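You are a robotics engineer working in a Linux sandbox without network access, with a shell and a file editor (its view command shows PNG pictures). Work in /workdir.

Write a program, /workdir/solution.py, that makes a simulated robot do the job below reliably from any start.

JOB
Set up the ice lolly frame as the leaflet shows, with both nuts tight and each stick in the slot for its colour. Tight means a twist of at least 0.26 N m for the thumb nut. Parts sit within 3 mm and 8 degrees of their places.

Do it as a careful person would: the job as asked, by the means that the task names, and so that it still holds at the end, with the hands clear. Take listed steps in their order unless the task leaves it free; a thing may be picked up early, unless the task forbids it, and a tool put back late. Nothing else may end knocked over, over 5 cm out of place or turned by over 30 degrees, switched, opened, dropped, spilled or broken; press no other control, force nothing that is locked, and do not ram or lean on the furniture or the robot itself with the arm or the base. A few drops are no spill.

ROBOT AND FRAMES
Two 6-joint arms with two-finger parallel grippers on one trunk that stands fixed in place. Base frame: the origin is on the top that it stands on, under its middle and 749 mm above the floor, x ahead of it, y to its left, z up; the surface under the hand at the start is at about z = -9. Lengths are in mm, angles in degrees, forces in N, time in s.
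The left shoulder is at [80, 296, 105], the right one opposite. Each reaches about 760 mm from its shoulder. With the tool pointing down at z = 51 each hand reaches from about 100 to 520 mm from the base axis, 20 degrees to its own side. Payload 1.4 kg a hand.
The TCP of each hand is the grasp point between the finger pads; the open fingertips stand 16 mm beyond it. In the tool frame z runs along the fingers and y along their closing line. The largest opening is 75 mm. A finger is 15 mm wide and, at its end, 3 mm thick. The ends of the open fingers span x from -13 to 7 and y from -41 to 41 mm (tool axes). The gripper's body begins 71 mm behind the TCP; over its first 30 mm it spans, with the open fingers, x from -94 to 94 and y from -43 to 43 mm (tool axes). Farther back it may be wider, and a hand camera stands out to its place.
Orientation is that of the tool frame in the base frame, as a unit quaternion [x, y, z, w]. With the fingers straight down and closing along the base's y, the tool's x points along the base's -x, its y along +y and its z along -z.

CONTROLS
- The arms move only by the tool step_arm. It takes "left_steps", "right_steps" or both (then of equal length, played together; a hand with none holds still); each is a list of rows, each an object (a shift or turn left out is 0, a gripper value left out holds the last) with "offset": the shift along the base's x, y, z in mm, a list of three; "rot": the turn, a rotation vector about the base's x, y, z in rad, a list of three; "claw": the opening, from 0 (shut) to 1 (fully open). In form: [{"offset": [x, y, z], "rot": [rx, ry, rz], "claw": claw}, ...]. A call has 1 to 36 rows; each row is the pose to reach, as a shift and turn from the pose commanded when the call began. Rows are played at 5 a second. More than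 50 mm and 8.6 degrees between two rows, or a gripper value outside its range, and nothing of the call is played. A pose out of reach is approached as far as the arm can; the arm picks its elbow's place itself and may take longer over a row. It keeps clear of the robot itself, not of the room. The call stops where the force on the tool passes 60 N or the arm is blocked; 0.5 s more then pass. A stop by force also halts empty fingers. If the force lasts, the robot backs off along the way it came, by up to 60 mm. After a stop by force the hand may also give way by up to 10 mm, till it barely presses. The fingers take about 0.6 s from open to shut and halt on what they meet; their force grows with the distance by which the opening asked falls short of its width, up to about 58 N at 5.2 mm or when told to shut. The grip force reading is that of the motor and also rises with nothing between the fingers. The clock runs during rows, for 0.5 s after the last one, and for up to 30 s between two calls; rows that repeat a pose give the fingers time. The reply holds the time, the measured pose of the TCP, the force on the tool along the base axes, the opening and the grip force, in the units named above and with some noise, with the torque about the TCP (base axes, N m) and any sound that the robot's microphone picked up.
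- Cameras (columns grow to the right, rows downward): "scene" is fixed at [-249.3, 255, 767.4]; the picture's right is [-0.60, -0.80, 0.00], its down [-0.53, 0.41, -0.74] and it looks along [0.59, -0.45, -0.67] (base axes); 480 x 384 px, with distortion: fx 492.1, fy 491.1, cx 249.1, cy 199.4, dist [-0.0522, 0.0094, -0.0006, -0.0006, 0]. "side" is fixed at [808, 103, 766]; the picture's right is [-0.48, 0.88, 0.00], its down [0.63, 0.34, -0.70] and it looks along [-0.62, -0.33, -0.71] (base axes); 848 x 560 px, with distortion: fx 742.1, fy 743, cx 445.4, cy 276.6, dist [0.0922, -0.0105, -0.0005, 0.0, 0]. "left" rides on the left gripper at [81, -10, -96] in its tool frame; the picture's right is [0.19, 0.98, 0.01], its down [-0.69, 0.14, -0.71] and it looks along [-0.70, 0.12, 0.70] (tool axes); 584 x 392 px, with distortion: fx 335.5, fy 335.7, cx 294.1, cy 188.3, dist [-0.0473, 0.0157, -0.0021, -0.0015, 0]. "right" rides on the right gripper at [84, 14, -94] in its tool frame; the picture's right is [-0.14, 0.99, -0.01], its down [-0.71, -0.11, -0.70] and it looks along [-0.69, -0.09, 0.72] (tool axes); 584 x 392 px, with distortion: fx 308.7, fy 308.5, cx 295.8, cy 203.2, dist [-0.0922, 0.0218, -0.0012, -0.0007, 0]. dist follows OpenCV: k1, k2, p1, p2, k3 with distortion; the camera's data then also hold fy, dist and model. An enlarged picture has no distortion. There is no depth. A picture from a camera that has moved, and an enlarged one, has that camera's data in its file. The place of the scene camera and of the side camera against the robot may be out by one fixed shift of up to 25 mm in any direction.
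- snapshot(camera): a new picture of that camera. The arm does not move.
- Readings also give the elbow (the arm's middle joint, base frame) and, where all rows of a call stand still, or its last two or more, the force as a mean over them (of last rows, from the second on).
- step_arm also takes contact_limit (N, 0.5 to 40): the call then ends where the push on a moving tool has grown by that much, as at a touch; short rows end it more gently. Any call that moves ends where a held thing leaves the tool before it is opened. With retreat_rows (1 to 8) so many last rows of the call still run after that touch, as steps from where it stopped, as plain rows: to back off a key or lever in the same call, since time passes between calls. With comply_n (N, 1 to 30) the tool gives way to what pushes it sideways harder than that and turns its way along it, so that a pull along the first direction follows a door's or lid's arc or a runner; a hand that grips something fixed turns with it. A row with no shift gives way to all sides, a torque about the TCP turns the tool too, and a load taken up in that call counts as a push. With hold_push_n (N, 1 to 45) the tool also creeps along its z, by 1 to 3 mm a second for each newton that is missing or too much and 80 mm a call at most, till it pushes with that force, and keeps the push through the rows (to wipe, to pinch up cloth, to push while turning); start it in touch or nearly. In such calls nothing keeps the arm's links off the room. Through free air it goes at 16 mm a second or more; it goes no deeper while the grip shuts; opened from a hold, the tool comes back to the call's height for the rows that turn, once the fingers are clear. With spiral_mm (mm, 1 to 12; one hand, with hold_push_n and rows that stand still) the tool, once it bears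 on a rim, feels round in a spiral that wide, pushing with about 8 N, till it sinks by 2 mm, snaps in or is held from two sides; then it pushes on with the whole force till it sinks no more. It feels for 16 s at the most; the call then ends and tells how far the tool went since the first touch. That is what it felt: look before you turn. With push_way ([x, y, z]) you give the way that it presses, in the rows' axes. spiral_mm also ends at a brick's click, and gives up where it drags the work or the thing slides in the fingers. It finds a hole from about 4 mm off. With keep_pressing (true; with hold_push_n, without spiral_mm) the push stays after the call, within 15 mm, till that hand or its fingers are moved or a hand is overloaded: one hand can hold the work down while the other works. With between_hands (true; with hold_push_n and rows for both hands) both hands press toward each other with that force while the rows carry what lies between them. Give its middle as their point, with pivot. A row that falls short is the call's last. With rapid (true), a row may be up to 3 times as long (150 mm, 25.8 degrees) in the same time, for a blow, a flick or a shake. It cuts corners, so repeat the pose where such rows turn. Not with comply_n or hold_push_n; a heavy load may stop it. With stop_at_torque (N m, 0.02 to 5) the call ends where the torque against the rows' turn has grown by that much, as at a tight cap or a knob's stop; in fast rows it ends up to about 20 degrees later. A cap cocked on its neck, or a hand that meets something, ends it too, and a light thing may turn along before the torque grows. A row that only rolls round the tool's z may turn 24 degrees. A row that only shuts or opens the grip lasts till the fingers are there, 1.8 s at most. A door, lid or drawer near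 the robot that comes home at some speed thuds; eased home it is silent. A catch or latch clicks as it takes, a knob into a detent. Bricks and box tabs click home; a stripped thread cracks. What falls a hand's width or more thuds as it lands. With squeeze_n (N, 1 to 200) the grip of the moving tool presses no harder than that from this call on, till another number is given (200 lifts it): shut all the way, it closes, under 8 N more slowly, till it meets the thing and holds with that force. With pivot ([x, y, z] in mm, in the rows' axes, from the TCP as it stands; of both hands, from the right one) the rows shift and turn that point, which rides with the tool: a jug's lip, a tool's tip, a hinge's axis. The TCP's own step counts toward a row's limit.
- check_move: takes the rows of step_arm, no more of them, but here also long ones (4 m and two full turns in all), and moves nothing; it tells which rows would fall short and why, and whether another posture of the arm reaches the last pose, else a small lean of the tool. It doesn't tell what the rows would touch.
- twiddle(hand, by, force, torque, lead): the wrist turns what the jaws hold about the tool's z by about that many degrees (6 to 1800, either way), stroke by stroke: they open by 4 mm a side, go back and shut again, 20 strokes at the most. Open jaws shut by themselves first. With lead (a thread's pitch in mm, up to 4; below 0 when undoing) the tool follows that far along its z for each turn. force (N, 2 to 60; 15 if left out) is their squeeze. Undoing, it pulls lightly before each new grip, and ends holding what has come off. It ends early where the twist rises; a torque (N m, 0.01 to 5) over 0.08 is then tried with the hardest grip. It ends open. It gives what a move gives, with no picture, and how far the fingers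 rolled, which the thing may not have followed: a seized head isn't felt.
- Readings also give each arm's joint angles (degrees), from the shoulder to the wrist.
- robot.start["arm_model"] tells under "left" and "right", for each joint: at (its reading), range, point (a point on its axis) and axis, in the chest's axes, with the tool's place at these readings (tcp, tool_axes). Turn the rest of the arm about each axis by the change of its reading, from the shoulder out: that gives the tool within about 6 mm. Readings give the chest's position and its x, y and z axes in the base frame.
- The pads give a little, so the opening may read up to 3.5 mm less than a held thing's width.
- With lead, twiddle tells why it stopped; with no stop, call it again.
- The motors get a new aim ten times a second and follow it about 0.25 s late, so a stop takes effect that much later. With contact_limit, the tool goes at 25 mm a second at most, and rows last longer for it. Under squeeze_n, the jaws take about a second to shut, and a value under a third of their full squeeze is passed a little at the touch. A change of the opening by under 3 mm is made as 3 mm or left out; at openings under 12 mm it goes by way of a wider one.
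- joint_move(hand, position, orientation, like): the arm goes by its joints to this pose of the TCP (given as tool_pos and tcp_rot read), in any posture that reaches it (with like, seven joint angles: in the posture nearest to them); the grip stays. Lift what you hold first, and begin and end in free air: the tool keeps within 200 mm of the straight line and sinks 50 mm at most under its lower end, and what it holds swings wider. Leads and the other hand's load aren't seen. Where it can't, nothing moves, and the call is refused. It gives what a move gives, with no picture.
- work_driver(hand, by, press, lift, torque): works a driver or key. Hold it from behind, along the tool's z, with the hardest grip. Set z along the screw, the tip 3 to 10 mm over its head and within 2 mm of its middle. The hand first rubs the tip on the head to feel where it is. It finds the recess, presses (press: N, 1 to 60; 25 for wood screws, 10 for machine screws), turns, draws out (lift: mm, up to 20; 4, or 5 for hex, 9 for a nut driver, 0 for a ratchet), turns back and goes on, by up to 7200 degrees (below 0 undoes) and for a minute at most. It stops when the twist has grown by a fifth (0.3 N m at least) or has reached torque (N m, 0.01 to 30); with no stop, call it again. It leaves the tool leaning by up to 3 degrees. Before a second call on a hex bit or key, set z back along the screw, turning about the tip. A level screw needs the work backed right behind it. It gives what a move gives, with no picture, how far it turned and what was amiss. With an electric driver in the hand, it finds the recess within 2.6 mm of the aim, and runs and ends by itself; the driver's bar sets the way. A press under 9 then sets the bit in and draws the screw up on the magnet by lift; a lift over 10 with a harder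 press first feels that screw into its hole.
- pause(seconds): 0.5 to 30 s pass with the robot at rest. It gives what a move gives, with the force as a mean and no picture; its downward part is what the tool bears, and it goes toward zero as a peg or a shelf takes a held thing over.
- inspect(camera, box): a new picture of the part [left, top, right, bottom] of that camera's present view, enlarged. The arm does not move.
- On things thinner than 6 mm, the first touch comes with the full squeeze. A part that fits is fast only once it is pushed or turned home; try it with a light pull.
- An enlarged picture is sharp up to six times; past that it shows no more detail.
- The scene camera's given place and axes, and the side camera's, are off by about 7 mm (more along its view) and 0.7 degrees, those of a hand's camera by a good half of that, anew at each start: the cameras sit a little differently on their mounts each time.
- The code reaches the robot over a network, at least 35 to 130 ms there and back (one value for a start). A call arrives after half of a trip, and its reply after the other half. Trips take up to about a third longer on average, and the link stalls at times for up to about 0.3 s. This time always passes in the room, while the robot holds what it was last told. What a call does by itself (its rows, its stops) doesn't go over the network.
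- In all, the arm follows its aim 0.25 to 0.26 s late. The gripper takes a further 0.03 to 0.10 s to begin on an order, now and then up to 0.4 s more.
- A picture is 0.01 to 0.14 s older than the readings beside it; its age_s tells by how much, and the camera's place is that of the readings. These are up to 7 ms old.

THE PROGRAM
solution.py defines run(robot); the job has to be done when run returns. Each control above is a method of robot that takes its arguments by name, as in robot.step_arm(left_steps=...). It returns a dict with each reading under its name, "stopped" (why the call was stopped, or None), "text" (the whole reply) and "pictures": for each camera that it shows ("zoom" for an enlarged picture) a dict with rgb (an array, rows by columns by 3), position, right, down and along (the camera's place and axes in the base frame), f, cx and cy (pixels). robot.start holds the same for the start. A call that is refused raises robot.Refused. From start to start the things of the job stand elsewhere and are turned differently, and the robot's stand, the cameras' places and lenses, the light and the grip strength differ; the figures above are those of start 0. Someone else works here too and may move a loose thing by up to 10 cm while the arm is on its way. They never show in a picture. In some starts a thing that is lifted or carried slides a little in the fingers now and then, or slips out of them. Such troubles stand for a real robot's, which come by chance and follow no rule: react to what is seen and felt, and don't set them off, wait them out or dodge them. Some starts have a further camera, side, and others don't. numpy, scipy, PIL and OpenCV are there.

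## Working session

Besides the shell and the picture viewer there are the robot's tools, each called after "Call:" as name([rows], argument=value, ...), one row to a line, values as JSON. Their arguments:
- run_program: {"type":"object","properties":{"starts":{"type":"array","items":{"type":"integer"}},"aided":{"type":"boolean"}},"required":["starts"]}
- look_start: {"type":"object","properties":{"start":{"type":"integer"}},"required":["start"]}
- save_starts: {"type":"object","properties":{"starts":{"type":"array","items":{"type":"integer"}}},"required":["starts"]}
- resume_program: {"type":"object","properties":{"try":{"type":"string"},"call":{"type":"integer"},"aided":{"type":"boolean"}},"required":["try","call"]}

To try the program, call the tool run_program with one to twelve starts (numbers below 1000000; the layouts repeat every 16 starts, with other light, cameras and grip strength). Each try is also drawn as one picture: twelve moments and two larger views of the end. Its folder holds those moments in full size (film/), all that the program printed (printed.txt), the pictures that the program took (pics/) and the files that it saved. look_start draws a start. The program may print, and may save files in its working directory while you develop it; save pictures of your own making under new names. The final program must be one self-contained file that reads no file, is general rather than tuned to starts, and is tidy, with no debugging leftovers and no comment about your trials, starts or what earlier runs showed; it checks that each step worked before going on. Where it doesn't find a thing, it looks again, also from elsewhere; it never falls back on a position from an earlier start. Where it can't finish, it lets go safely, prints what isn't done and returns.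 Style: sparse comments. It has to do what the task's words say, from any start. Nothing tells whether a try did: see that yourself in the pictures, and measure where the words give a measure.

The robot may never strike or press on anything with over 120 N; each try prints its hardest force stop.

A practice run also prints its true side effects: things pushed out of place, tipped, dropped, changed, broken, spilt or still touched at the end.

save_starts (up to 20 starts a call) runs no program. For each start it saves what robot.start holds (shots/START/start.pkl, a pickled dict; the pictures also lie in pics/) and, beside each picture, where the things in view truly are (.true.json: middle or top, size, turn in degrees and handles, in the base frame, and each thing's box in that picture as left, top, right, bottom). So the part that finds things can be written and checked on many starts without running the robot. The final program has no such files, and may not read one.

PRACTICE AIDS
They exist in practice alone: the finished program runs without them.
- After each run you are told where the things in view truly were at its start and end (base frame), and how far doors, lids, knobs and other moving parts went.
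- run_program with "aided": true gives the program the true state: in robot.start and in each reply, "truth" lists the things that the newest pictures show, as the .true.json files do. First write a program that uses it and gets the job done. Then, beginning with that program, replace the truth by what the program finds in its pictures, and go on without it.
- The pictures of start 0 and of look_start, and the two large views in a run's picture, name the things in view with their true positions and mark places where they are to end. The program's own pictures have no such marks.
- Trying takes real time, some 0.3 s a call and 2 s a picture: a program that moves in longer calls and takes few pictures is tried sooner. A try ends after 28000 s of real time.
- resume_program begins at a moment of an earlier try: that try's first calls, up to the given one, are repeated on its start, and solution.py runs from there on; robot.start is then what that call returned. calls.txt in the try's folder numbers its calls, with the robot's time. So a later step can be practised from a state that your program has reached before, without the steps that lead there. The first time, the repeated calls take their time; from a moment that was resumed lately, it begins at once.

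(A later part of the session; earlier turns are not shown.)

```bash
cd /workdir && cat src/c_vision.py
```

```text
# ---------------------------------------------------------------- vision

class View:
    """A picture of a hand camera, with the state of its arm."""

    def __init__(self, picture, arm):
        self.rgb, self.f, self.centre = picture["rgb"], picture["f"], np.array([picture["cx"], picture["cy"]])
        self.size = np.array(self.rgb.shape[1::-1])
        self.arm, self.play, self.hand = arm, arm.play, hand_solids(arm.width)
        self.q = arm.solve(picture_pose(picture) @ inv(arm.mount), arm.q, arm.chain)[0]
        self.pose = arm.true_chain(self.q, self.play)[0] @ arm.eye()

    def project(self, points):
        local = carry(inv(self.pose), points)
        depth = np.maximum(local[..., 2], 1)
        return local[..., :2] / depth[..., None] * self.f + self.centre, depth

    def inside(self, pixels, border=3):
        return ((pixels > border) & (pixels < self.size - 1 - border)).all(-1)

    def rays(self, pixels):
        return np.c_[(pixels - self.centre) / self.f, np.ones(len(pixels))]

    def on_level(self, pixels, z):
        rays = self.rays(pixels) @ self.pose[:3, :3].T
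        return self.pose[:3, 3] + rays * (z - self.pose[2, 3]) / np.minimum(rays[:, 2:], -0.01)

    def at(self, image, pixels):
        x, y = np.moveaxis(np.clip(pixels + 0.5, 0, self.size - 1).astype(int), -1, 0)
        return image[y, x]

    def behind_hand(self, points):
        eye = self.arm.eye()
        local = carry(eye @ inv(self.pose), points)
        return np.any([solid.hides(eye[:3, 3], local, 1.2 if self.arm.calibrated else 4) for solid in self.hand], 0)

    @cached_property
    def clear(self):
        """Where the picture shows the room and not the hand."""
        grid = np.stack(np.meshgrid(*(np.arange(2, n, 5) for n in self.size)), -1)
        hidden = self.behind_hand(carry(self.pose, 400 * self.rays(grid.reshape(-1, 2))))
        return cv2.resize(np.uint8(hidden.reshape(grid.shape[:2])), tuple(self.size.tolist())) == 0

    @property
    def smooth(self):
        return cv2.GaussianBlur(self.rgb.astype(np.float32), (0, 0), 0.9)

    @cached_property
    def paint(self):
        """For each colour, how clearly each pixel has it."""
        hue, saturation, value = cv2.split(cv2.cvtColor(self.smooth / 255, cv2.COLOR_RGB2HSV))
        strong = np.clip((saturation - 0.35) / 0.2, 0, 1) * (value > 0.1)
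        width = {"red": 18, "yellow": 14, "green": 45, "blue": 30}
        return {name: np.float16(strong * np.clip((width[name] - abs((hue - h + 180) % 360 - 180)) / 6, 0, 1))
                for name, h in HUES.items()}

    @cached_property
    def edge_distance(self):
        """Distance to the nearest edge in quarter pixels, for each of twelve directions."""
        gx, gy = (cv2.Sobel(self.smooth, cv2.CV_32F, i, 1 - i) for i in (1, 0))
        best = (gx ** 2 + gy ** 2).argmax(2)[..., None]
        gx, gy = (np.take_along_axis(g, best, 2)[..., 0] * 8 for g in (gx, gy))
        noise = max(float(np.percentile(np.hypot(gx, gy), 35)), 20)
        edges = cv2.Canny(gx.astype(np.int16), gy.astype(np.int16), 2.2 * noise, 4 * noise, L2gradient=True) > 0
        along = np.degrees(np.arctan2(gy, gx)) + 90
        masks = (np.uint8(~(edges & (abs((along - a + 90) % 180 - 90) < 19))) for a in range(0, 180, 15))
        return np.array([cv2.convertScaleAbs(cv2.distanceTransform(mask, cv2.DIST_L2, 3), alpha=4) for mask in masks])

    def trace(self, edges, moves=np.eye(4)):
        """Pixels, directions and pixels per mm of edge samples."""
        pixels, depth = self.project(carry(moves, edges[:, :3]))
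        along = self.project(carry(moves, edges[:, :3] + 0.1 * edges[:, 3:6]))[0] - pixels
        return pixels, along / (norm(along, axis=-1, keepdims=True) + 1e-9), self.f / depth

    def agreement(self, edges, reach, moves=np.eye(4)):
        pixels, along, zoom = self.trace(edges, moves)
        x, y = np.moveaxis(np.clip(pixels + 0.5, 0, self.size - 1).astype(int), -1, 0)
        distance = self.edge_distance[np.round(heading(along) / 15).astype(int) % 12, y, x] / 4
        return np.where(self.inside(pixels), 1 - np.minimum(distance / np.hypot(reach, (0.45 + edges[:, 6]) * zoom), 1) ** 2, 0.25)

    def match(self, edges, reach):
        """Finds the picture's edge across each sample: the samples found, their pixels, normals and spreads."""
        pixels, along, zoom = self.trace(edges)
        normals, slack = along[:, ::-1] * (-1, 1), edges[:, 6] * zoom
        steps = np.arange(-12, 12.1, 0.5)
        grid = pixels[:, None] + steps[:, None] * normals[:, None]
        image = self.rgb.astype(np.float32)
        profile = sum(cv2.remap(image, np.float32(grid + shift * along[:, None]), None, cv2.INTER_LINEAR,
                                borderMode=cv2.BORDER_REPLICATE) for shift in (-1.2, 0, 1.2)) / 3
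        slope = norm(gaussian_filter1d(profile, 1.5, axis=1, order=1), axis=2)
        before, peak, after = slope[:, :-2], slope[:, 1:-1], slope[:, 2:]
        near = steps[1:-1] / np.hypot(reach, 1.5 * slack)[:, None]
        merit = np.sqrt(peak) * np.exp(-near ** 2) * ((peak > before) & (peak >= after) & (peak > 1.3) & (abs(near) < 1.3))
        found = np.flatnonzero(merit.max(1) > 0)
        best = merit.argmax(1)[found]
        a, b, c = before[found, best], peak[found, best], after[found, best]
        offset = steps[best + 1] + 0.25 * (a - c) / (a - 2 * b + c)
        return found, pixels[found] + offset[:, None] * normals[found], normals[found], np.hypot(0.25, slack[found])

    def residuals(self, points, pixels, normals, spread, reach=0):
        """Robustly weighted misses of matched points, and their slopes against a shift of each point."""
        now, depth = self.project(points)
        miss = ((now - pixels) * normals).sum(1)
        slope = np.c_[self.f * normals, -((now - self.centre) * normals).sum(1)] / depth[:, None] @ self.pose[:3, :3].T
        weight = 0.4 / spread / np.sqrt(1 + miss ** 2 / (spread ** 2 + (reach / 3) ** 2))
        return miss * weight, slope * weight[:, None]


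def about(origin, points, slope):
    """Slopes against a shift and a turn about the origin."""
    return np.c_[slope, np.radians(np.cross(points - origin, slope))]


class World:
    """What stands on the table, and how it is told from pictures."""

    def __init__(self):
        self.things, self.scale = [], 1.0
        self.random = np.random.default_rng(1)

    def all(self, kind):
        return [thing for thing in self.things if thing.kind == kind]

    def size(self, thing):
        return 1.0 if thing.kind == "leaflet" else self.scale

    def placing(self, thing):
        return thing.pose @ np.diag([self.size(thing)] * 3 + [1])

    def corners(self, thing):
        return carry(self.placing(thing), np.vstack([solid.corners for solid in thing.solids]))

    def middle(self, thing):
        return self.corners(thing).mean(0)

    def rests(self, kind):
        return [frame(rest[:3, 3] * (self.scale - 1)) @ rest for rest, _ in RESTS[kind]]

    def level(self, thing):
        """Lays a thing squarely on the table if it nearly lies so; tells whether it does."""
        for rest in self.rests(thing.kind):
            middle, top = self.middle(thing), thing.pose[:3, :3] @ rest[2, :3]
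            turn = np.degrees(np.cross(top, (0, 0, 1)))
            pose = frame(middle, turn) @ frame(-middle) @ thing.pose
            if top[2] > 0 and norm(turn) < (1.5 if thing.kind in PLATES else 3 + lean(rest) / 12) and (pose - rest)[2, 3] < 3.5:
                thing.pose = up((rest - pose)[2, 3]) @ pose
                return True
        return False

    def hidden(self, eye, points, things, grow):
        hidden = np.zeros(len(points), bool)
        for thing in things:
            local = carry(inv(self.placing(thing)), np.vstack([eye, points]))
            for solid in thing.solids:
                hidden |= solid.hides(local[0], local[1:], grow)
        return hidden

    def outline(self, view, thing, alone=False):
        """The edge samples that the view should show of a thing and of what rests on it."""
        parts = [thing] + [t for t in self.things if t.base is thing and not alone]
        return np.vstack([self.own_outline(view, part, self.things) for part in parts])

    def own_outline(self, view, thing, others):
        eye, placing = view.pose[:3, 3], self.placing(thing)
        edges = np.vstack([solid.edges(carry(inv(placing), [eye])[0]) for solid in thing.solids] + thing.marks)
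        edges = np.c_[carry(placing, edges[:, :3]), edges[:, 3:6] @ thing.pose[:3, :3].T, edges[:, 6]]
        edges = edges[view.inside(view.project(edges[:, :3])[0])]
        if len(edges):
            edges = edges[~(view.behind_hand(edges[:, :3]) | self.hidden(eye, edges[:, :3], [thing], -0.1))]
            edges = edges[~self.hidden(eye, edges[:, :3], [other for other in others if other is not thing], 0.8)]
        return edges

    def best_views(self, views, thing, count):
        return sorted(views, key=lambda view: -len(self.outline(view, thing)) / norm((view.pose - thing.pose)[:3, 3]))[:count]

    def quality(self, views, thing):
        """The share of a thing's outline that the views bear out; None if they hardly show its place."""
        marks = np.concatenate([view.agreement(self.outline(view, thing), 2) for view in views])
        return marks.mean() if len(marks) >= 20 else None

    def out_of_step(self, view, thing):
        """Tells whether a plate's end belies its pose, as when each hole has been matched with its neighbour."""
        edges = self.outline(view, thing)
        end = (abs(carry(inv(self.placing(thing)), edges[:, :3])[:, 0]) > 130) & (abs(edges[:, 3:6] @ thing.pose[:3, 0]) < 0.99)
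        return end.sum() > 10 and view.agreement(edges[end], 2).mean() < GLIMPSED

    def search(self, clouds, pivot, root):
        """The motion, about the pivot and within the spread given by root, that best lays samples on edges."""
        clouds = [(view, self.random.permutation(edges)[:max(50, 170 // len(clouds))]) for view, edges in clouds]

        def moves(z):
            return pivot @ twist(z @ root.T) @ inv(pivot)

        def score(z, reach):
            move = moves(z)
            marks = np.concatenate([view.agreement(edges, reach, move) for view, edges in clouds], -1)
            return marks.mean(-1) - 0.003 * (z ** 2).sum(-1)

        drift = 1000 * np.concatenate([view.trace(edges, moves(np.eye(6) / 1000))[0] - view.trace(edges)[0]
                                       for view, edges in clouds], 1)
        ways, gains, _ = np.linalg.svd(drift.reshape(6, -1) / np.sqrt(drift.shape[1]), full_matrices=False)
        reach = 3.0
        while (count := np.maximum(1, 6 * gains / reach).prod()) > 3000:
            reach *= 1.2
        z = np.vstack([np.zeros(6), 1.3 * self.random.normal(size=(int(100 + 2 * count), 6)) * (gains > reach / 6) @ ways.T])
        marks = score(z, 1.5 * reach)
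        marks[0] = 1
        keep = int(np.clip(count / 20, 6, 60))
        while reach > 0.7:
            z = z[np.argsort(-marks)[:keep]]
            steps = self.random.normal(size=(len(z), 36, 6)) * np.minimum(0.4, 0.45 * reach / (gains + 1e-6)) @ ways.T
            steps[:, 0] = 0
            marks = score(z[:, None] + steps, max(2, 1.2 * reach))
            z, marks = z + steps[np.arange(len(z)), marks.argmax(1)], marks.max(1)
            reach, keep = 0.72 * reach, max(4, int(0.7 * keep))
        return moves(z[marks.argmax()])

    def fit(self, views, thing, spread, pivot=None, alone=False):
        """Moves a thing to where the views show it, within the spread of shifts and turns about the pivot."""
        pivot, prior, spread = thing.pose if pivot is None else pivot, thing.pose, np.array(spread, float)
        clouds = [(view, edges) for view in views if len(edges := self.outline(view, thing)) >= 8]
        if not clouds:
            return 0
        thing.pose = self.search(clouds, pivot, np.diag(spread)) @ prior
        axes = np.kron(np.eye(2), pivot[:3, :3])
        for reach in (3.5, 2.5, 1.5):
            matches = []
            for view, _ in clouds:
                if len(edges := self.outline(view, thing, alone)):
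                    found, *seen = view.match(edges, reach)
                    matches.append((view, carry(inv(thing.pose), edges[found, :3]), seen))
            for _ in range(4):
                x = untwist(inv(pivot) @ thing.pose @ inv(prior) @ pivot)
                curve, pull = np.diag(spread ** -2), x / spread ** 2
                for view, local, seen in matches:
                    points = carry(thing.pose, local)
                    miss, slope = view.residuals(points, *seen, reach)
                    slope = about((pivot @ twist(x))[:3, 3], points, slope) @ axes
                    curve, pull = curve + slope.T @ slope, pull + slope.T @ miss
                thing.pose = pivot @ twist(x - np.linalg.solve(curve, pull)) @ inv(pivot) @ prior
        thing.sd = np.sqrt(np.diag(inv(curve)))  #D
        return self.quality(views, thing) or 0

    def fit_around(self, views, thing, spread):
        """Fits about the thing's middle; where its pattern repeats, also at the neighbouring matches."""
        pitch, fits = 100.6 if thing.kind == "leaflet" else 42 * self.scale, []
        steps = (0,) if thing.kind in SMALL else (0, -1, 1, -2, 2)
        for thing.pose in thing.pose @ frame(np.outer(steps, (pitch, 0, 0))):
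            pivot = frame(self.middle(thing), (0, 0, heading(thing.pose[:3, 0])))
            fits.append((self.fit(views, thing, spread, pivot), thing.pose))
        quality, thing.pose = max(fits, key=first)
        return quality

    def tint(self, views, thing):
        """How far the views show a stick's colour where it should be; 1 for other things."""
        if not thing.colour:
            return 1
        spine = carry(self.placing(thing), [(0, 0, z) for z in range(40, 100, 5)])
        return min(1, 0.25 + max(float(view.at(view.paint[thing.colour], view.project(spine)[0]).mean()) for view in views))

    def confirm(self, views, thing):
        """The quality of a small part's pose in views that may disagree a little."""
        pose, marks = thing.pose, []
        for view in views:
            marks.append(self.fit([view], thing, (1.2, 1.2, 1.2, 0.7, 0.7, 0.7), frame(self.middle(thing))))
            thing.pose = pose
        return max(np.mean(marks) - 0.08, self.quality(views, thing) or 0) * self.tint(views, thing)

    def scan(self, view, thing, places, attitudes):
        """Likenesses of a thing that the view's edges suggest within 30 mm of the places, in any of the attitudes."""
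        steps = np.arange(-30, 30, 3)
        moves, found = frame([(x, y, 0) for x in steps for y in steps]), []
        for place in places:
            best = (0, None)
            for pose in frame(place) @ attitudes:
                edges = self.own_outline(view, Thing(thing.kind, pose), [])
                if len(edges) >= 25:
                    marks = view.agreement(self.random.permutation(edges)[:60], 4, moves).mean(1)
                    likeness = Thing(thing.kind, moves[marks.argmax()] @ pose, thing.colour)
                    best = max(best, (marks.max() * self.tint([view], likeness), likeness), key=first)
            if best[0] > 0.45:
                marks = view.agreement(self.own_outline(view, best[1], self.things), 4)
                found.append((marks.sum() / (len(marks) + 20), best[1]))
        return [likeness for mark, likeness in sorted(found, key=first, reverse=True) if mark > 0.3]

    def spots(self, views, kind, colour, grid):
        """Places on the grid where the views show the dark or coloured patch of a small part, best first."""
        total, count = np.zeros(grid.shape[:2]), np.zeros(grid.shape[:2])
        if kind == "stick":
            inner, outer = np.array([(0, 0, z) for z in range(46, 104, 5)]), np.array([(0, 0, z) for z in (24, 112, 118)])
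        else:
            z, r_in, r_out = (77, 9, 16.5) if kind == "mould" else (13, 9, 24)
            inner, outer = ring(0, z, r_in)[::3, :3], ring(0, z, r_out)[::4, :3]
        for view in views:
            near = view.inside(view.project(grid + self.scale * inner[0])[0])
            if not near.any():
                continue
            pixels, depth = view.project(grid[near][:, None] + self.scale * np.vstack([inner, outer]))
            seen = (view.inside(pixels) & view.at(view.clear, pixels) & (depth < 1.9 * view.f)).all(-1)
            values = view.at(view.paint[colour] if colour else view.smooth.max(2), pixels)
            within, around = values[..., :len(inner)], values[..., len(inner):]
            if colour:
                mark = within.mean(-1) - 0.5 * around.mean(-1)
            else:
                mark = 1 - np.percentile(within, 80, axis=-1) / (np.percentile(around, 25, axis=-1) + 1)
            total[near] += seen * np.maximum(mark, 0)
            count[near] += seen
        marks = total / (count + 0.7)
        peaks = (marks == maximum_filter(marks, 9)) & (marks > (0.25 if colour else 0.12))
        return grid[peaks][np.argsort(-marks[peaks])]


class Calibration:
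    """Fits the errors of one arm, the kit's scale and the places of the things to that arm's pictures."""

    def __init__(self, world, arm, anchored):
        self.world, self.arm, self.anchored = world, arm, anchored
        self.views, self.matches, self.jitter = [], [], np.zeros((0, 6))
        self.covariance = np.diag(SPREAD ** 2)
        self.anchors = {thing: thing.pose for thing in world.things}

    def cameras(self, views, jitter):
        """Camera poses, and their shifts and turns (own axes) against the arm's errors and the joints' jitter."""
        q, play = np.array([view.q for view in views]) + jitter, np.array([view.play for view in views])

        def poses(change):
            errors = self.arm.errors + change[6:]
            return self.arm.true_chain(q + change[:6], play, errors)[0] @ self.arm.eye(errors)

        now = poses(np.zeros(6 + SPREAD.size))
        slopes = 1000 * np.stack([untwist(inv(now) @ poses(change)) for change in np.eye(6 + SPREAD.size) / 1000], -1)
        return now, slopes[..., 6:], slopes[..., :6]

    def landmarks(self):
        return [thing for thing in self.world.things if thing.kind != "holder" and not thing.base]

    def measure(self, view, reach):
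        matches = []
        for thing in self.landmarks():
            edges = self.world.outline(view, thing)
            if len(edges) >= 12 and view.agreement(edges, reach + 1).mean() > 0.4:
                found, *seen = view.match(edges, reach)
                matches.append((thing, carry(inv(self.world.placing(thing)), edges[found, :3]), seen))
        return matches

    def add(self, view):
        """Takes a picture in if the known things are found in it."""
        edges = np.vstack([self.world.outline(view, thing) for thing in self.landmarks()])
        if len(edges) < 60:
            return False
        slope, expected = self.cameras([view], 0)[1][0], view.pose
        loose = 3 if len(self.views) < 3 else 0.7
        root = np.linalg.cholesky(slope @ self.covariance @ slope.T + np.diag([loose] * 3 + [loose / 5] * 3) ** 2)
        move = self.world.search([(view, edges)], view.pose, root)
        view.pose = inv(move) @ view.pose
        edges = np.vstack([self.world.outline(view, thing) for thing in self.landmarks()])
        note("calib view", len(self.views), len(edges), view.agreement(edges, 3).mean(), untwist(inv(expected) @ view.pose))  #D
        if len(edges) < 60 or view.agreement(edges, 3).mean() < 0.55:
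            view.pose = expected
            return False
        self.views.append(view)
        self.jitter = np.vstack([self.jitter, np.zeros(6)])
        self.matches.append(self.measure(view, 3))
        self.adjust((300, 30, 3))
        self.matches[-1] = self.measure(view, 2)
        self.adjust((2, 1))
        return True

    def polish(self):
        self.matches = [self.measure(view, 1.8) for view in self.views]
        self.adjust((1, 0, 0))

    def adjust(self, reaches):
        world, things, n = self.world, self.landmarks(), SPREAD.size
        first_view = n + 1 + 3 * len(things)
        spread = np.r_[SPREAD, 1e-5 if self.anchored else 0.05, np.full(3 * len(things), 0.7 if self.anchored else 20),
                       np.full(self.jitter.size, 0.05)]
        for reach in reaches:
            poses, by_error, by_jitter = self.cameras(self.views, self.jitter)
            strayed = [np.r_[(t.pose - self.anchors[t])[:2, 3], untwist(t.pose @ inv(self.anchors[t]))[5]]
                       if self.anchored else np.zeros(3) for t in things]
            curve = np.diag(spread ** -2)
            pull = curve @ np.r_[self.arm.errors, 0 if self.anchored else world.scale - 1, np.ravel(strayed), self.jitter.ravel()]
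            for i, (view, matches) in enumerate(zip(self.views, self.matches)):
                view.pose = poses[i]
                for thing, local, seen in matches:
                    points, origin = carry(world.placing(thing), local), thing.pose[:3, 3]
                    miss, slope = view.residuals(points, *seen, reach)
                    camera = -about(view.pose[:3, 3], points, slope) @ np.kron(np.eye(2), view.pose[:3, :3])
                    growth = (slope * (points - origin)).sum(1) / world.scale * (thing.kind != "leaflet")
                    rows = np.c_[camera @ by_error[i], growth, about(origin, points, slope)[:, (0, 1, 5)], camera @ by_jitter[i]]
                    at = np.r_[:n + 1, n + 1 + 3 * things.index(thing) + np.arange(3), first_view + 6 * i + np.arange(6)]
                    curve[np.ix_(at, at)] += rows.T @ rows
                    pull[at] += rows.T @ miss
            covariance = inv(curve)
            step = -covariance @ pull
            self.covariance = covariance[:n, :n]
            self.arm.errors = self.arm.errors + step[:n]
            world.scale += step[n]
            self.jitter = self.jitter + step[first_view:].reshape(-1, 6)
            for thing, (x, y, yaw) in zip(things, step[n + 1:first_view].reshape(-1, 3)):
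                origin = thing.pose[:3, 3]
                thing.pose = frame(origin + (x, y, 0), (0, 0, yaw)) @ frame(-origin) @ thing.pose
        for view, pose in zip(self.views, self.cameras(self.views, self.jitter)[0]):
            view.pose = pose
```

```bash
cd /workdir && cat tools/ed.py build.py; cat src/e_survey.py
```

```text
A,B,C,D,E_,F,G=['/workdir/src/'+n+'.py' for n in ('a_geom','b_arm','c_vision','d_motion','e_survey','f_hand','g_job')]
def sub(f,a,b):
    s=open(f).read(); assert s.count(a)==1,(s.count(a),a); open(f,'w').write(s.replace(a,b))
def cut(f,a,b,new):
    s=open(f).read(); i=s.index(a); j=s.index(b,i) if b else len(s); open(f,'w').write(s[:i]+new+s[j:])
import glob, sys, base64
def source(final=False, extra=(), state=None):
    s = "".join(open(f).read() for f in sorted(glob.glob("/workdir/src/*.py")))
    if final:
        return "".join(l for l in s.splitlines(True) if not l.rstrip().endswith("#D"))
    dev = open("/workdir/tools/dev.py").read()
    if state:
        dev = dev.replace("STATE = None  # STATE", "import base64\nSTATE = pickle and [pickle.loads(base64.b64decode(x)) for x in %r]" % [base64.b64encode(open(f, "rb").read()) for f in state])
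    return s + "".join(open(f).read() for f in extra) + dev
if __name__ == "__main__":
    st = [a for a in sys.argv[1:] if a.endswith(".pkl")]
    open("/workdir/solution.py", "w").write(source("final" in sys.argv, [a for a in sys.argv[1:] if a.endswith(".py")], st))


# ---------------------------------------------------------------- finding the parts

KIT = [("mould", None, 6), ("nut", None, 2)] + [("stick", colour, 2) for colour in COLOURS]


def on_table(shift, yaw, height=0.01):
    return (*np.broadcast_to(shift, 2), height, 0.01, 0.01, yaw)


def table_grid(centre, radius, step):
    steps = np.arange(-radius, radius + 1, step)
    return np.stack(np.meshgrid(centre[0] + steps, centre[1] + steps, 0), -1)[:, :, 0]


class Survey:
    def __init__(self, world, mover):
        self.world, self.mover = world, mover

    def forget(self):
        self.world.things, self.world.scale = [], 1.0
        for arm in self.mover.arms:
            arm.errors, arm.calibrated = 0 * SPREAD, False

    def blue_bar(self, view):
        """Pose and length of the longest blue bar on the table."""
        mask = np.uint8((view.paint["blue"] > 0.5) & view.clear)
        bars = [(0, None)]
        for contour in cv2.findContours(mask, cv2.RETR_EXTERNAL, cv2.CHAIN_APPROX_NONE)[0]:
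            (x, y), (a, b), angle = cv2.minAreaRect(np.float32(view.on_level(contour[:, 0], 8)[:, :2]))
            if 35 < min(a, b) < 85 and 110 < max(a, b) < 430 and norm(view.pose[:2, 3] - (x, y)) < 420 and len(contour) > 150:
                bars.append((max(a, b), frame((x, y, 0), (0, 0, (angle + 90 * (a < b)) % 180 - 180))))
        return max(bars, key=lambda bar: bar[0])

    def find_rack(self):
        """Scans the table for the rack and starts the calibration of the arm that saw it."""
        for spot in [(x, y) for x in (220, 350) for y in (-190, 190, -20, 20, -430, 430)]:
            arm = min(self.mover.arms, key=lambda a: norm(a.points[0, :2] - spot))
            self.mover.make_way(arm)
            points = table_grid(spot, 160, 40).reshape(-1, 3) * (0.5, 1, 1) + (spot[0] / 2, 0, 0)
            for _ in range(3):
                view = self.mover.vantage(arm, points, novelty=0.1)
                length, pose = self.blue_bar(view)
                note("blue bar", length)  #D
                if pose is None:
                    break
                points = carry(pose, oblong(0, 0, 210, 45, step=30)[:, :3])
                ends = view.project(carry(pose, [(end * (length / 2 + 10), 0, 8) for end in (-1, 1)]))[0]
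                shown = view.inside(ends) & view.at(view.clear, ends)
                if length > 200 and shown.any():
                    self.world.things = [Thing("rack", pose @ frame((shown @ (-1, 1) * (length / 2 - 156), 0, 0)))]
                    calibration = Calibration(self.world, arm, anchored=False)
                    if calibration.add(view) and calibration.add(self.mover.vantage(arm, points)):
                        return calibration
                    self.forget()
        raise Trouble("the rack was not found")

    def study(self, calibration, points, count, novelty=0.5):
        for _ in range(2 * count + 5):
            if calibration.add(self.mover.vantage(calibration.arm, points, novelty=novelty)):
                count -= 1
            else:
                points = points + 0.3 * (self.world.things[0].pose[:3, 3] - points.mean(0))
            if count == 0:
                return
        raise Trouble(f"the {calibration.arm.side} arm could not be calibrated")

    def find_large(self, calibration, kind, guess):
        world = self.world
        for spread in (30, 30, 60, 60, 100, 100):
            thing = Thing(kind, guess)
            views = sorted(calibration.views, key=lambda view: -len(world.outline(view, thing)))[:5]
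            world.fit(views[:3], thing, on_table(spread, 4 + spread / 10))
            world.things.append(thing)
            for least in (0.52, 0.54 if kind == "stand" else 0.7):
                quality = world.fit_around(views, thing, on_table((8, 4), 1.5))
                note("large", kind, quality, untwist(thing.pose))  #D
                if quality < least:
                    break
                calibration.polish()
            else:
                return thing
            world.things.remove(thing)
            calibration.polish()
            self.study(calibration, carry(guess, oblong(0, 20, 150 + spread, 30 + spread, step=30)[:, :3]), 1)
        raise Trouble(f"the {kind} was not found")

    def find_round(self, views, kind, grid, least):
        """Upright moulds or nuts that are not known yet, best first."""
        world, found = self.world, []
        for spot in world.spots(views, kind, None, grid)[:24]:
            taken = [t for t in world.things + [t for _, t in found] if t.kind in ("mould", "nut")]
            if all(norm(t.pose[:2, 3] - spot[:2]) > 22 for t in taken):
                thing = Thing(kind, frame(spot))
                quality = world.fit(world.best_views(views, thing, 3), thing, on_table(3, 0.01))
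                note("round", kind, quality, thing.pose[:2, 3]) if quality > 0.45 else 0  #D
                if quality > least:
                    found.append((quality, thing))
        return [thing for _, thing in sorted(found, key=lambda pair: -pair[0])]

    def find_sticks(self, views, grid):
        """The six sticks in a row, with their holder."""
        world = self.world
        spots = [(colour, spot) for colour in COLOURS for spot in world.spots(views, "stick", colour, grid)[:6]]
        evenly = 34 * world.scale * (np.arange(6) - 2.5)
        for (_, a), (_, b) in combinations(spots, 2):
            colours, places = zip(*(min(spots, key=lambda s: norm(s[1] - place)) for place in np.linspace(a, b, 6)))
            holder = Thing("holder", frame(np.mean(places, 0), (0, 0, heading(evenly @ places))))
            poses = holder.pose @ frame([(x, 0, 6 * world.scale) for x in evenly], (0, 0, 90))
            if abs(poses[:, :3, 3] - places).max() > 13 or sorted(colours) != sorted(COLOURS * 2):
                continue
            sticks, qualities = [Thing("stick", pose, colour) for pose, colour in zip(poses, colours)], []
            world.things += [holder, *sticks]
            for stick in sticks:
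                qualities.append(world.fit(world.best_views(views, stick, 4), stick, (2.5, 2.5, 0.01, 1, 1, 4)))
                note("stick", stick, qualities[-1], untwist(stick.pose))  #D
            if np.mean(qualities) > GLIMPSED:
                feet = np.array([stick.pose[:3, 3] * (1, 1, 0) for stick in sticks])
                holder.pose = frame(feet.mean(0), (0, 0, heading(evenly @ feet)))
                return
            del world.things[-7:]

    def find_small(self, calibration):
        world, stand = self.world, self.world.all("stand")[0]
        grid = table_grid(stand.pose[:3, 3] - (70, 0, 0), 480, 4)
        cells = grid[::10, ::10].reshape(-1, 3)
        along, across, _ = carry(inv(stand.pose), cells).T
        weights = (np.exp(-((abs(along) - 270) / 130) ** 2) + 0.03) * (across < 160) * (cells[:, 0] > 0)
        cells, weights = cells[weights > 0] + (0, 0, 30), weights[weights > 0]
        for look in range(20):
            view = self.mover.vantage(calibration.arm, cells, weights, novelty=0.25)
            calibration.add(view)
            pixels, depth = view.project(cells)
            weights = weights * np.where(view.inside(pixels, 15) & view.at(view.clear, pixels) & (depth < 520), 0.4, 1)
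            if look < 5 or look % 2 == 0:
                continue
            if not world.all("stick"):
                self.find_sticks(calibration.views, grid)
            for kind, _, count in KIT[:2]:
                if missing := count - len(world.all(kind)):
                    world.things += self.find_round(calibration.views, kind, grid, 0.6 - look / 200)[:missing]
            calibration.polish()
            if len(world.all("mould") + world.all("nut") + world.all("stick")) == 14:
                return
        raise Trouble("not all moulds, nuts and sticks were found")

    def explore(self):
        world = self.world
        calibration = self.find_rack()
        rack = world.things[0]
        self.study(calibration, carry(rack.pose, oblong(0, 0, 190, 45, step=30)[:, :3]), 2, 0.25)
        self.study(calibration, carry(rack.pose, table_grid((0, 100), 150, 30).reshape(-1, 3)), 3)
        leaflet = self.find_large(calibration, "leaflet", rack.pose @ frame((0, 265, 0)))
        stand = self.find_large(calibration, "stand", leaflet.pose @ frame((0, -150, 0)))
        self.find_large(calibration, "cover", leaflet.pose @ frame((0, -55, 0)))
        self.study(calibration, world.corners(stand)[::4], 4, 0.8)
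        calibration.arm.calibrated = True
        self.find_small(calibration)
        return calibration.arm

    def calibrate(self, arm):
        """Calibrates the second arm against the things whose places are known."""
        calibration = Calibration(self.world, arm, anchored=True)
        points = np.vstack([self.world.corners(thing)[::8] for thing in calibration.landmarks() if thing.kind != "leaflet"])
        self.study(calibration, self.world.corners(self.world.all("stand")[0])[::4], 3, 0.2)
        self.study(calibration, points, 8, 1.2)
        calibration.polish()
        arm.calibrated = True

    def close_views(self, arm, thing, margin):
        corners, views = self.world.corners(thing), []
        for _ in range(2):
            self.mover.vantage(arm, corners[::3], novelty=0.5)
            views.append(arm.look(np.vstack([corners - margin, corners + margin])))
        return views

    def measure_stand(self, arm):
        stand, views = self.world.all("stand")[0], []
        self.world.level(stand)
        before = stand.pose  #D
        for x in (-POST_X, POST_X) * 2:
            end = carry(self.world.placing(stand), list(product((0.6 * x, 1.1 * x), (-34, 34), (0, 60, POST_TOP))))
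            self.mover.vantage(arm, end)
            views.append(arm.look(end))
        quality = self.world.fit(views, stand, on_table(3, 1.5))
        note("   measured", quality, untwist(inv(before) @ stand.pose), stand.sd)  #D
        if quality < GLIMPSED:
            self.find_again(arm, stand)

    def perches(self):
        """Places above the table where a fallen part may come to lie."""
        stand, holder = self.world.all("stand")[0], self.world.all("holder")[0]
        kinds = {thing.kind for thing in self.world.things if thing.base is stand}
        tops = [COVER_TOP] if "cover" in kinds else [z for kind, z in (("rack", RACK_Z + 10), ("mould", COVER_Z)) if kind in kinds]
        return np.vstack([carry(self.world.placing(stand), [(x, 0, z) for x in range(-120, 121, 60) for z in (8, *tops)]),
                          carry(self.world.placing(holder), [(x, 0, 36) for x in (-90, -30, 30, 90)])])

    def find_again(self, arm, thing):
        """Looks for a part that was moved or dropped: nearby and as it stood, then farther and lying any way."""
        world, last, views = self.world, thing.pose, []
        centre, rests = world.middle(thing), world.rests(thing.kind)
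        anyhow = np.vstack([spin(np.array(turns)) @ rest for rest, (_, turns) in zip(rests, RESTS[thing.kind])])
        as_before = spin(heading(last[:3, 0]))[None] @ rests[0]
        for radius, attitudes, least in ((120, as_before, 0.75), (120, anyhow, 0.7), (240, anyhow, SEEN), (420, anyhow, SEEN)):
            thing.pose = up(-1000)
            places = np.vstack([table_grid(centre, radius, 60).reshape(-1, 3), self.perches()])
            near = (norm(places[:, :2] - centre[:2], axis=1) < radius + 20) & (places[:, 2] >= 0)
            places, weights = places[near & self.in_the_open(places + (-30, 0, 5))], 1.0
            guesses = [t.source for t in world.all(thing.kind)]
            for _ in range(2 + radius // 125):
                view = self.mover.vantage(arm, places, weights)
                pixels, depth = view.project(places)
                seen = view.inside(pixels, -20) & (depth < 600)
                views, weights = views + [view], weights * np.where(seen & view.at(view.clear, pixels), 0.3, 1)
                likenesses = world.scan(view, thing, places[seen | (len(attitudes) == 1)], attitudes)
                guesses += [likeness.pose for likeness in likenesses if self.is_new(likeness)][:5]
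            found = []
            for thing.pose in guesses:
                quality = world.fit(views[-4:], thing, (4, 4, 3, 2, 2, 4), frame(world.middle(thing)))
                if quality * world.tint(views[-4:], thing) > 0.45 and self.is_new(thing):
                    found.append((quality, thing.pose))
            note("again", thing, radius, len(guesses), [round(float(f[0]), 2) for f in found])  #D
            for _, thing.pose in sorted(found, key=first, reverse=True)[:1 + (len(attitudes) > 1)]:
                close = self.close_views(arm, thing, 10) + views[-2:] * (thing.kind in PLATES)
                quality = world.fit_around(close, thing, (3, 3, 3, 4, 4, 4))
                if thing.kind in SMALL:
                    quality = world.confirm(close, thing)
                note("   close", quality, untwist(thing.pose))  #D
                truth(thing)  #D
                if quality > least - 0.08 * (thing.kind == "stand") and self.is_new(thing):
                    if world.level(thing):
                        world.fit(close, thing, on_table(2, 1), frame(world.middle(thing)))
                    return
        thing.pose = last
        raise Hopeless(f"the {thing} was not found again")

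    def is_seated(self, views, thing, seat, within=3):
        """Tells whether the views show a part in its seat; if so, it counts as part of the stand."""
        stand, swivels = self.world.all("stand")[0], thing.kind == "stick"
        thing.rest_on(None)
        thing.pose = place = stand.pose @ seat
        middle = self.world.middle(thing)
        quality = self.world.fit(views, thing, (1.2, 1.2, 1, 0.7, 0.7, 0.3 + 4 * swivels), frame(middle))
        miss = untwist(frame(-middle) @ thing.pose @ inv(place) @ frame(middle))
        note("   seated", quality, miss)  #D
        truth(thing)  #D
        thing.pose = place @ spin(miss[5] * swivels)
        if seated := quality > SEEN and abs(miss[:3]).max() < within and norm(miss[3:5]) < 8:
            thing.rest_on(stand)
        return seated

    def find_in_seat(self, arm, thing, seat):
        """Tells whether a part is in its seat, by two views that are each set right by how they show the stand."""
        stand, last = self.world.all("stand")[0], thing.pose
        thing.rest_on(None)
        thing.pose = stand.pose @ seat
        views, known = self.close_views(arm, thing, 25), stand.pose
        for view in views:
            if self.world.fit([view], stand, on_table(2, 0.01, 2)) > SEEN:
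                view.pose = known @ inv(stand.pose) @ view.pose
            stand.pose = known
        if not (seated := self.is_seated(views, thing, seat, 4.5)):
            thing.pose = last
        return seated

    def in_the_open(self, points):
        return ~self.world.hidden(np.array([0, points[:, 1].mean(), 400]), points, self.world.all("leaflet"), 0)

    def is_new(self, thing):
        """Tells whether a find lies in the open and is not a part that is known already."""
        middle = self.world.middle(thing)
        others = [self.world.middle(t) for t in self.world.all(thing.kind) if t is not thing]
        return self.in_the_open(middle[None])[0] and all(norm(other - middle) > 14 for other in others)

    def read_leaflet(self, arm):
        """The sticks' colours from left to right, out of the leaflet's view from above."""
        plan = self.world.all("leaflet")[0].pose @ PLAN_VIEW
        around = carry(plan, oblong(0, 0, 55, 25, step=20)[:, :3])
        patches = carry(plan, [[(x + dx, dy, 0) for dx in (-3, -1, 1, 3) for dy in (-2, -1, 0, 1, 2)] for x in PLAN_SCALE * PLACES])
        for _ in range(5):
            self.mover.vantage(arm, around)
            view = arm.look(around)
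            votes = np.array([view.at(view.paint[colour], view.project(patches)[0]).mean(1) for colour in COLOURS])
            order = [COLOURS[i] for i in votes.argmax(0)]
            note("leaflet", order, votes.max(0))  #D
            if sorted(order) == sorted(COLOURS * 2) and (votes.max(0) > np.maximum(0.15, 0.75 * votes.sum(0))).all():
                return order
        raise Trouble("the leaflet could not be read")
```

```bash
cd /workdir && grep -n "class Thing" -A32 src/a_geom.py; cat tools/dev.py; cat exp/one.py; python3 tools/lint.py
```

```text
239:class Thing:
240-    """A part. Its seat is its pose on its base: a hand, the stand, or None for the table. Its source is where it was gripped."""
241-
242-    def __init__(self, kind, pose, colour=None):
243-        self.kind, self.colour, self.base, self.seat, self.source = kind, colour, None, pose, pose
244-        self.solids, self.marks = SHAPES[kind]
245-
246-    @property
247-    def pose(self):
248-        return self.base.pose @ self.seat if self.base else self.seat
249-
250-    @pose.setter
251-    def pose(self, pose):
252-        self.seat = inv(self.base.pose) @ pose if self.base else pose
253-
254-    def rest_on(self, base):
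255-        self.base, self.pose = base, self.pose
256-
257-    def __str__(self):
258-        return f"{self.colour} {self.kind}" if self.colour else self.kind
259-
260-
261-# Cross-sections of a finger: tool z, its far edge in tool x, its thickness.
262-FINGER = ((16, -6, 3), (-5, -24, 7), (-25, -41, 12), (-40, -54, 18), (-56, -97, 26), (-65, -97, 26))
263-
264-
265-def finger_corners(width, side, sections):
266-    return [(x, side * (width / 2 + y), z) for z, far, thick in sections for x in (far, 7) for y in (0, thick)]
267-
268-
269-def hand_solids(width):
270-    fingers = [Solid(finger_corners(width, side, part)) for side in (-1, 1) for part in (FINGER[:4], FINGER[3:])]
271-    return fingers + [block(53, max(45, width / 2 + 28), -95, -62, x=-45)]


import pickle, time, traceback, sys
np.set_printoptions(precision=2, suppress=True, linewidth=250)
DEBUG = dict(lines=[], log=[], snaps=[], echo=False)


def note(*a):
    s = "%d " % len(DEBUG["log"]) + " ".join("%.2f" % x if isinstance(x, (float, np.floating)) else str(x) for x in a)
    DEBUG["lines"].append(s)
    if DEBUG["echo"]:
        print(s)


def report():
    w = DEBUG["world"]
    note("scale", "%.4f" % w.scale, w.scale * 312)
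    for t in w.things:
        note("  at", t, untwist(t.pose))
    for a in DEBUG["arms"]:
        note("  cal", a.side, a.errors[:36])


def feel(arm):
    r = arm.reply
    return np.r_[r.get(f"{arm.side}_mean force", r[f"{arm.side}_ft_force"]), r[f"{arm.side}_ft_torque"]]


def truth(thing):
    r = DEBUG["log"][-1][2]
    c = [t for t in r.get("truth", []) if t["name"].endswith(thing.kind)]
    st = [t for t in r.get("truth", []) if t["name"].endswith("stand")]
    if c:
        mid = DEBUG["world"].corners(thing)
        mid = (mid.min(0) + mid.max(0)) / 2
        t = min(c, key=lambda t: norm(t["centre"] - mid))
        note("      TRUE", t["name"], t["centre"], t["yaw"], "tilt", t["tilt"], t["foot_top_z"], "off", (t["centre"] - mid).round(1), "stand", [(t["centre"], t["yaw"]) for t in st])


def checkpoint():
    w, arms = DEBUG["world"], DEBUG["arms"]
    bases = [None] + arms + w.things
    state = dict(scale=w.scale, things=[(t.kind, t.colour, t.seat, bases.index(t.base)) for t in w.things],
                 arms=[{k: getattr(a, k) for k in ("errors", "calibrated", "aim", "play", "q", "mount", "width", "gripped")} for a in arms],
                 start=dict(next((r for n, k, r in DEBUG["log"][::-1] if n == "step_arm" and isinstance(r, dict)), DEBUG["start"]), arm_model=DEBUG["start"]["arm_model"]),
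                 extra={k: v for k, v in vars(w).items() if k in ("clutter", "vacant")}, order=[s.colour for s in DEBUG["job"].todo[-6:]], left=len(DEBUG["job"].todo), bench=DEBUG["job"].bench, arm=arms.index(DEBUG["job"].arm))
    if not DEBUG["echo"]:
        state["call"] = len(DEBUG["log"]) + (STATE["call"] if STATE else 0)
        pickle.dump(state, open("state_%d.pkl" % state["call"], "wb"))
        note("CHECKPOINT", state["call"])


STATE = None  # STATE


def restore():
    if STATE is None:
        return False
    w, arms = DEBUG["world"], DEBUG["arms"]
    w.scale = STATE["scale"]
    vars(w).update(STATE["extra"])
    job = DEBUG["job"]
    job.arm, job.bench = arms[STATE["arm"]], STATE.get("bench", frame((210, -185, 0), (0, 0, -80)))
    job.todo = steps(([None] * 6 + STATE["order"])[-6:])[-STATE.get("left", 20 - STATE.get("done", sum(t[3] > 0 for t in STATE["things"]))):]
    w.things = [Thing(k, seat, c) for k, c, seat, _ in STATE["things"]]
    bases = [None] + arms + w.things
    for t, (*_, b) in zip(w.things, STATE["things"]):
        t.base = bases[b]
        if t.base in arms:
            t.base.held = t
    for a, d in zip(arms, STATE["arms"]):
        vars(a).update(d)
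        a.width = 0
        DEBUG["mover"].blanks[a] = a.look()
        a.width = d["width"]
    return True


class Logged:
    def __init__(s, robot):
        s.r, s.start, s.Refused = robot, STATE["start"] if STATE else robot.start, robot.Refused
        DEBUG["start"] = s.start

    def __getattr__(s, n):
        def f(**k):
            try:
                r = getattr(s.r, n)(**k)
            except s.Refused as e:
                DEBUG["log"].append((n, k, str(e)))
                note("REFUSED", n, str(e))
                raise
            q = dict(r, pictures={c: {a: b for a, b in p.items() if a != "rgb"} for c, p in r["pictures"].items()})
            DEBUG["log"].append((n, k, q))
            for l in r["text"].split("\n"):
                if any(w in l for w in ("sound", "hear", "thud", "crack", "microphone", "click")):
                    note("SOUND", l[:100])
            return r
        return f


_view_init, _fit = View.__init__, World.fit


def _init(self, picture, arm):
    _view_init(self, picture, arm)
    self.call = len(DEBUG["log"])


def _fit2(self, views, thing, *a, **k):
    q = _fit(self, views, thing, *a, **k)
    for v in views:
        e = self.outline(v, thing)
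        DEBUG["snaps"].append((v.call, len(DEBUG["log"]), str(thing), q, np.float32(v.project(e[:, :3])[0]), np.float16(v.agreement(e, 2))))
    return q


View.__init__, World.fit, _run = _init, _fit2, run


def run(robot):
    global STATE
    if isinstance(STATE, list):
        STATE = min(STATE, key=lambda s: abs(s["start"]["t"] - robot.start["t"]) + norm(np.subtract(s["start"]["right_tool_pos"], robot.start["right_tool_pos"])))
    t0, c0 = time.time(), time.process_time()
    try:
        _run(Logged(robot))
    except Exception:
        note(traceback.format_exc())
        print("EXC", traceback.format_exc().splitlines()[-1][:200])
    finally:
        note("real", time.time() - t0, "cpu", time.process_time() - c0)
        if not DEBUG["echo"]:
            open("notes.txt", "w").write("\n".join(DEBUG["lines"]) + "\n")
            start = dict(robot.start, pictures={c: {a: b for a, b in p.items() if a != "rgb"} for c, p in robot.start["pictures"].items()})
            pickle.dump(dict(start=start, log=DEBUG["log"], snaps=DEBUG["snaps"]), open("log.pkl", "wb"))


# ---- practice only: stop after the first step
_do1 = Job.do
def _do_one(self, step):
    _do1(self, step)
    del self.todo[1:]
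Job.do = _do_one
never used []
unknown attrs []
1949 lines; long: [970, 1393, 1580, 1588, 1810]
```

```bash
cd /workdir && grep -n "ease\|stiff" src/*.py | cut -c1-170; rm -rf /tmp/src_bak3; cp -r src /tmp/src_bak3
```

```text
src/b_arm.py:124:                raise Lost(self.release(None))
src/b_arm.py:136:    def release(self, base):
src/d_motion.py:96:        eased = np.vstack([0.7 * path[0] + 0.3 * path[1], path[1:-1], 0.3 * path[-2] + 0.7 * goal, goal])
src/d_motion.py:97:        arm.run(eased, width)
src/f_hand.py:317:        thing = arm.release(base)
src/f_hand.py:401:    def screw(self, arm, nut, torque, ease):
src/f_hand.py:402:        """Runs a nut down with a light grip, stroke by stroke, till it takes the torque; then eases it by an angle."""
src/f_hand.py:415:        stiff, enough, push = False, min(torque, LEAST_TORQUE + 0.08), 20 if torque > LEAST_TORQUE else 3
src/f_hand.py:424:            stiff = (stiff and gap < 1) or self.wind(arm, centre, span - 15, stop_at_torque=0.18) or arm.torque > 0.17
src/f_hand.py:425:            note("   stroke", turned(), gap, stiff, arm.width, feel(arm))  #D
src/f_hand.py:426:            reached, gave = self.tighten(arm, nut, torque, push, span - turned()) if stiff else (0, None)
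src/f_hand.py:431:            jammed, stiff = tight and gap > 3.5, stiff and turned() > span - 10
src/f_hand.py:434:                self.back_off(arm, nut, 200 if jammed else ease, turned(), span)
src/g_job.py:7:Turn = namedtuple("Turn", "side torque ease")
src/g_job.py:9:# mould, so it is eased again and the two are tightened by turns.
src/g_job.py:149:        self.handler.screw(self.arm, nut, step.torque, step.ease)
```

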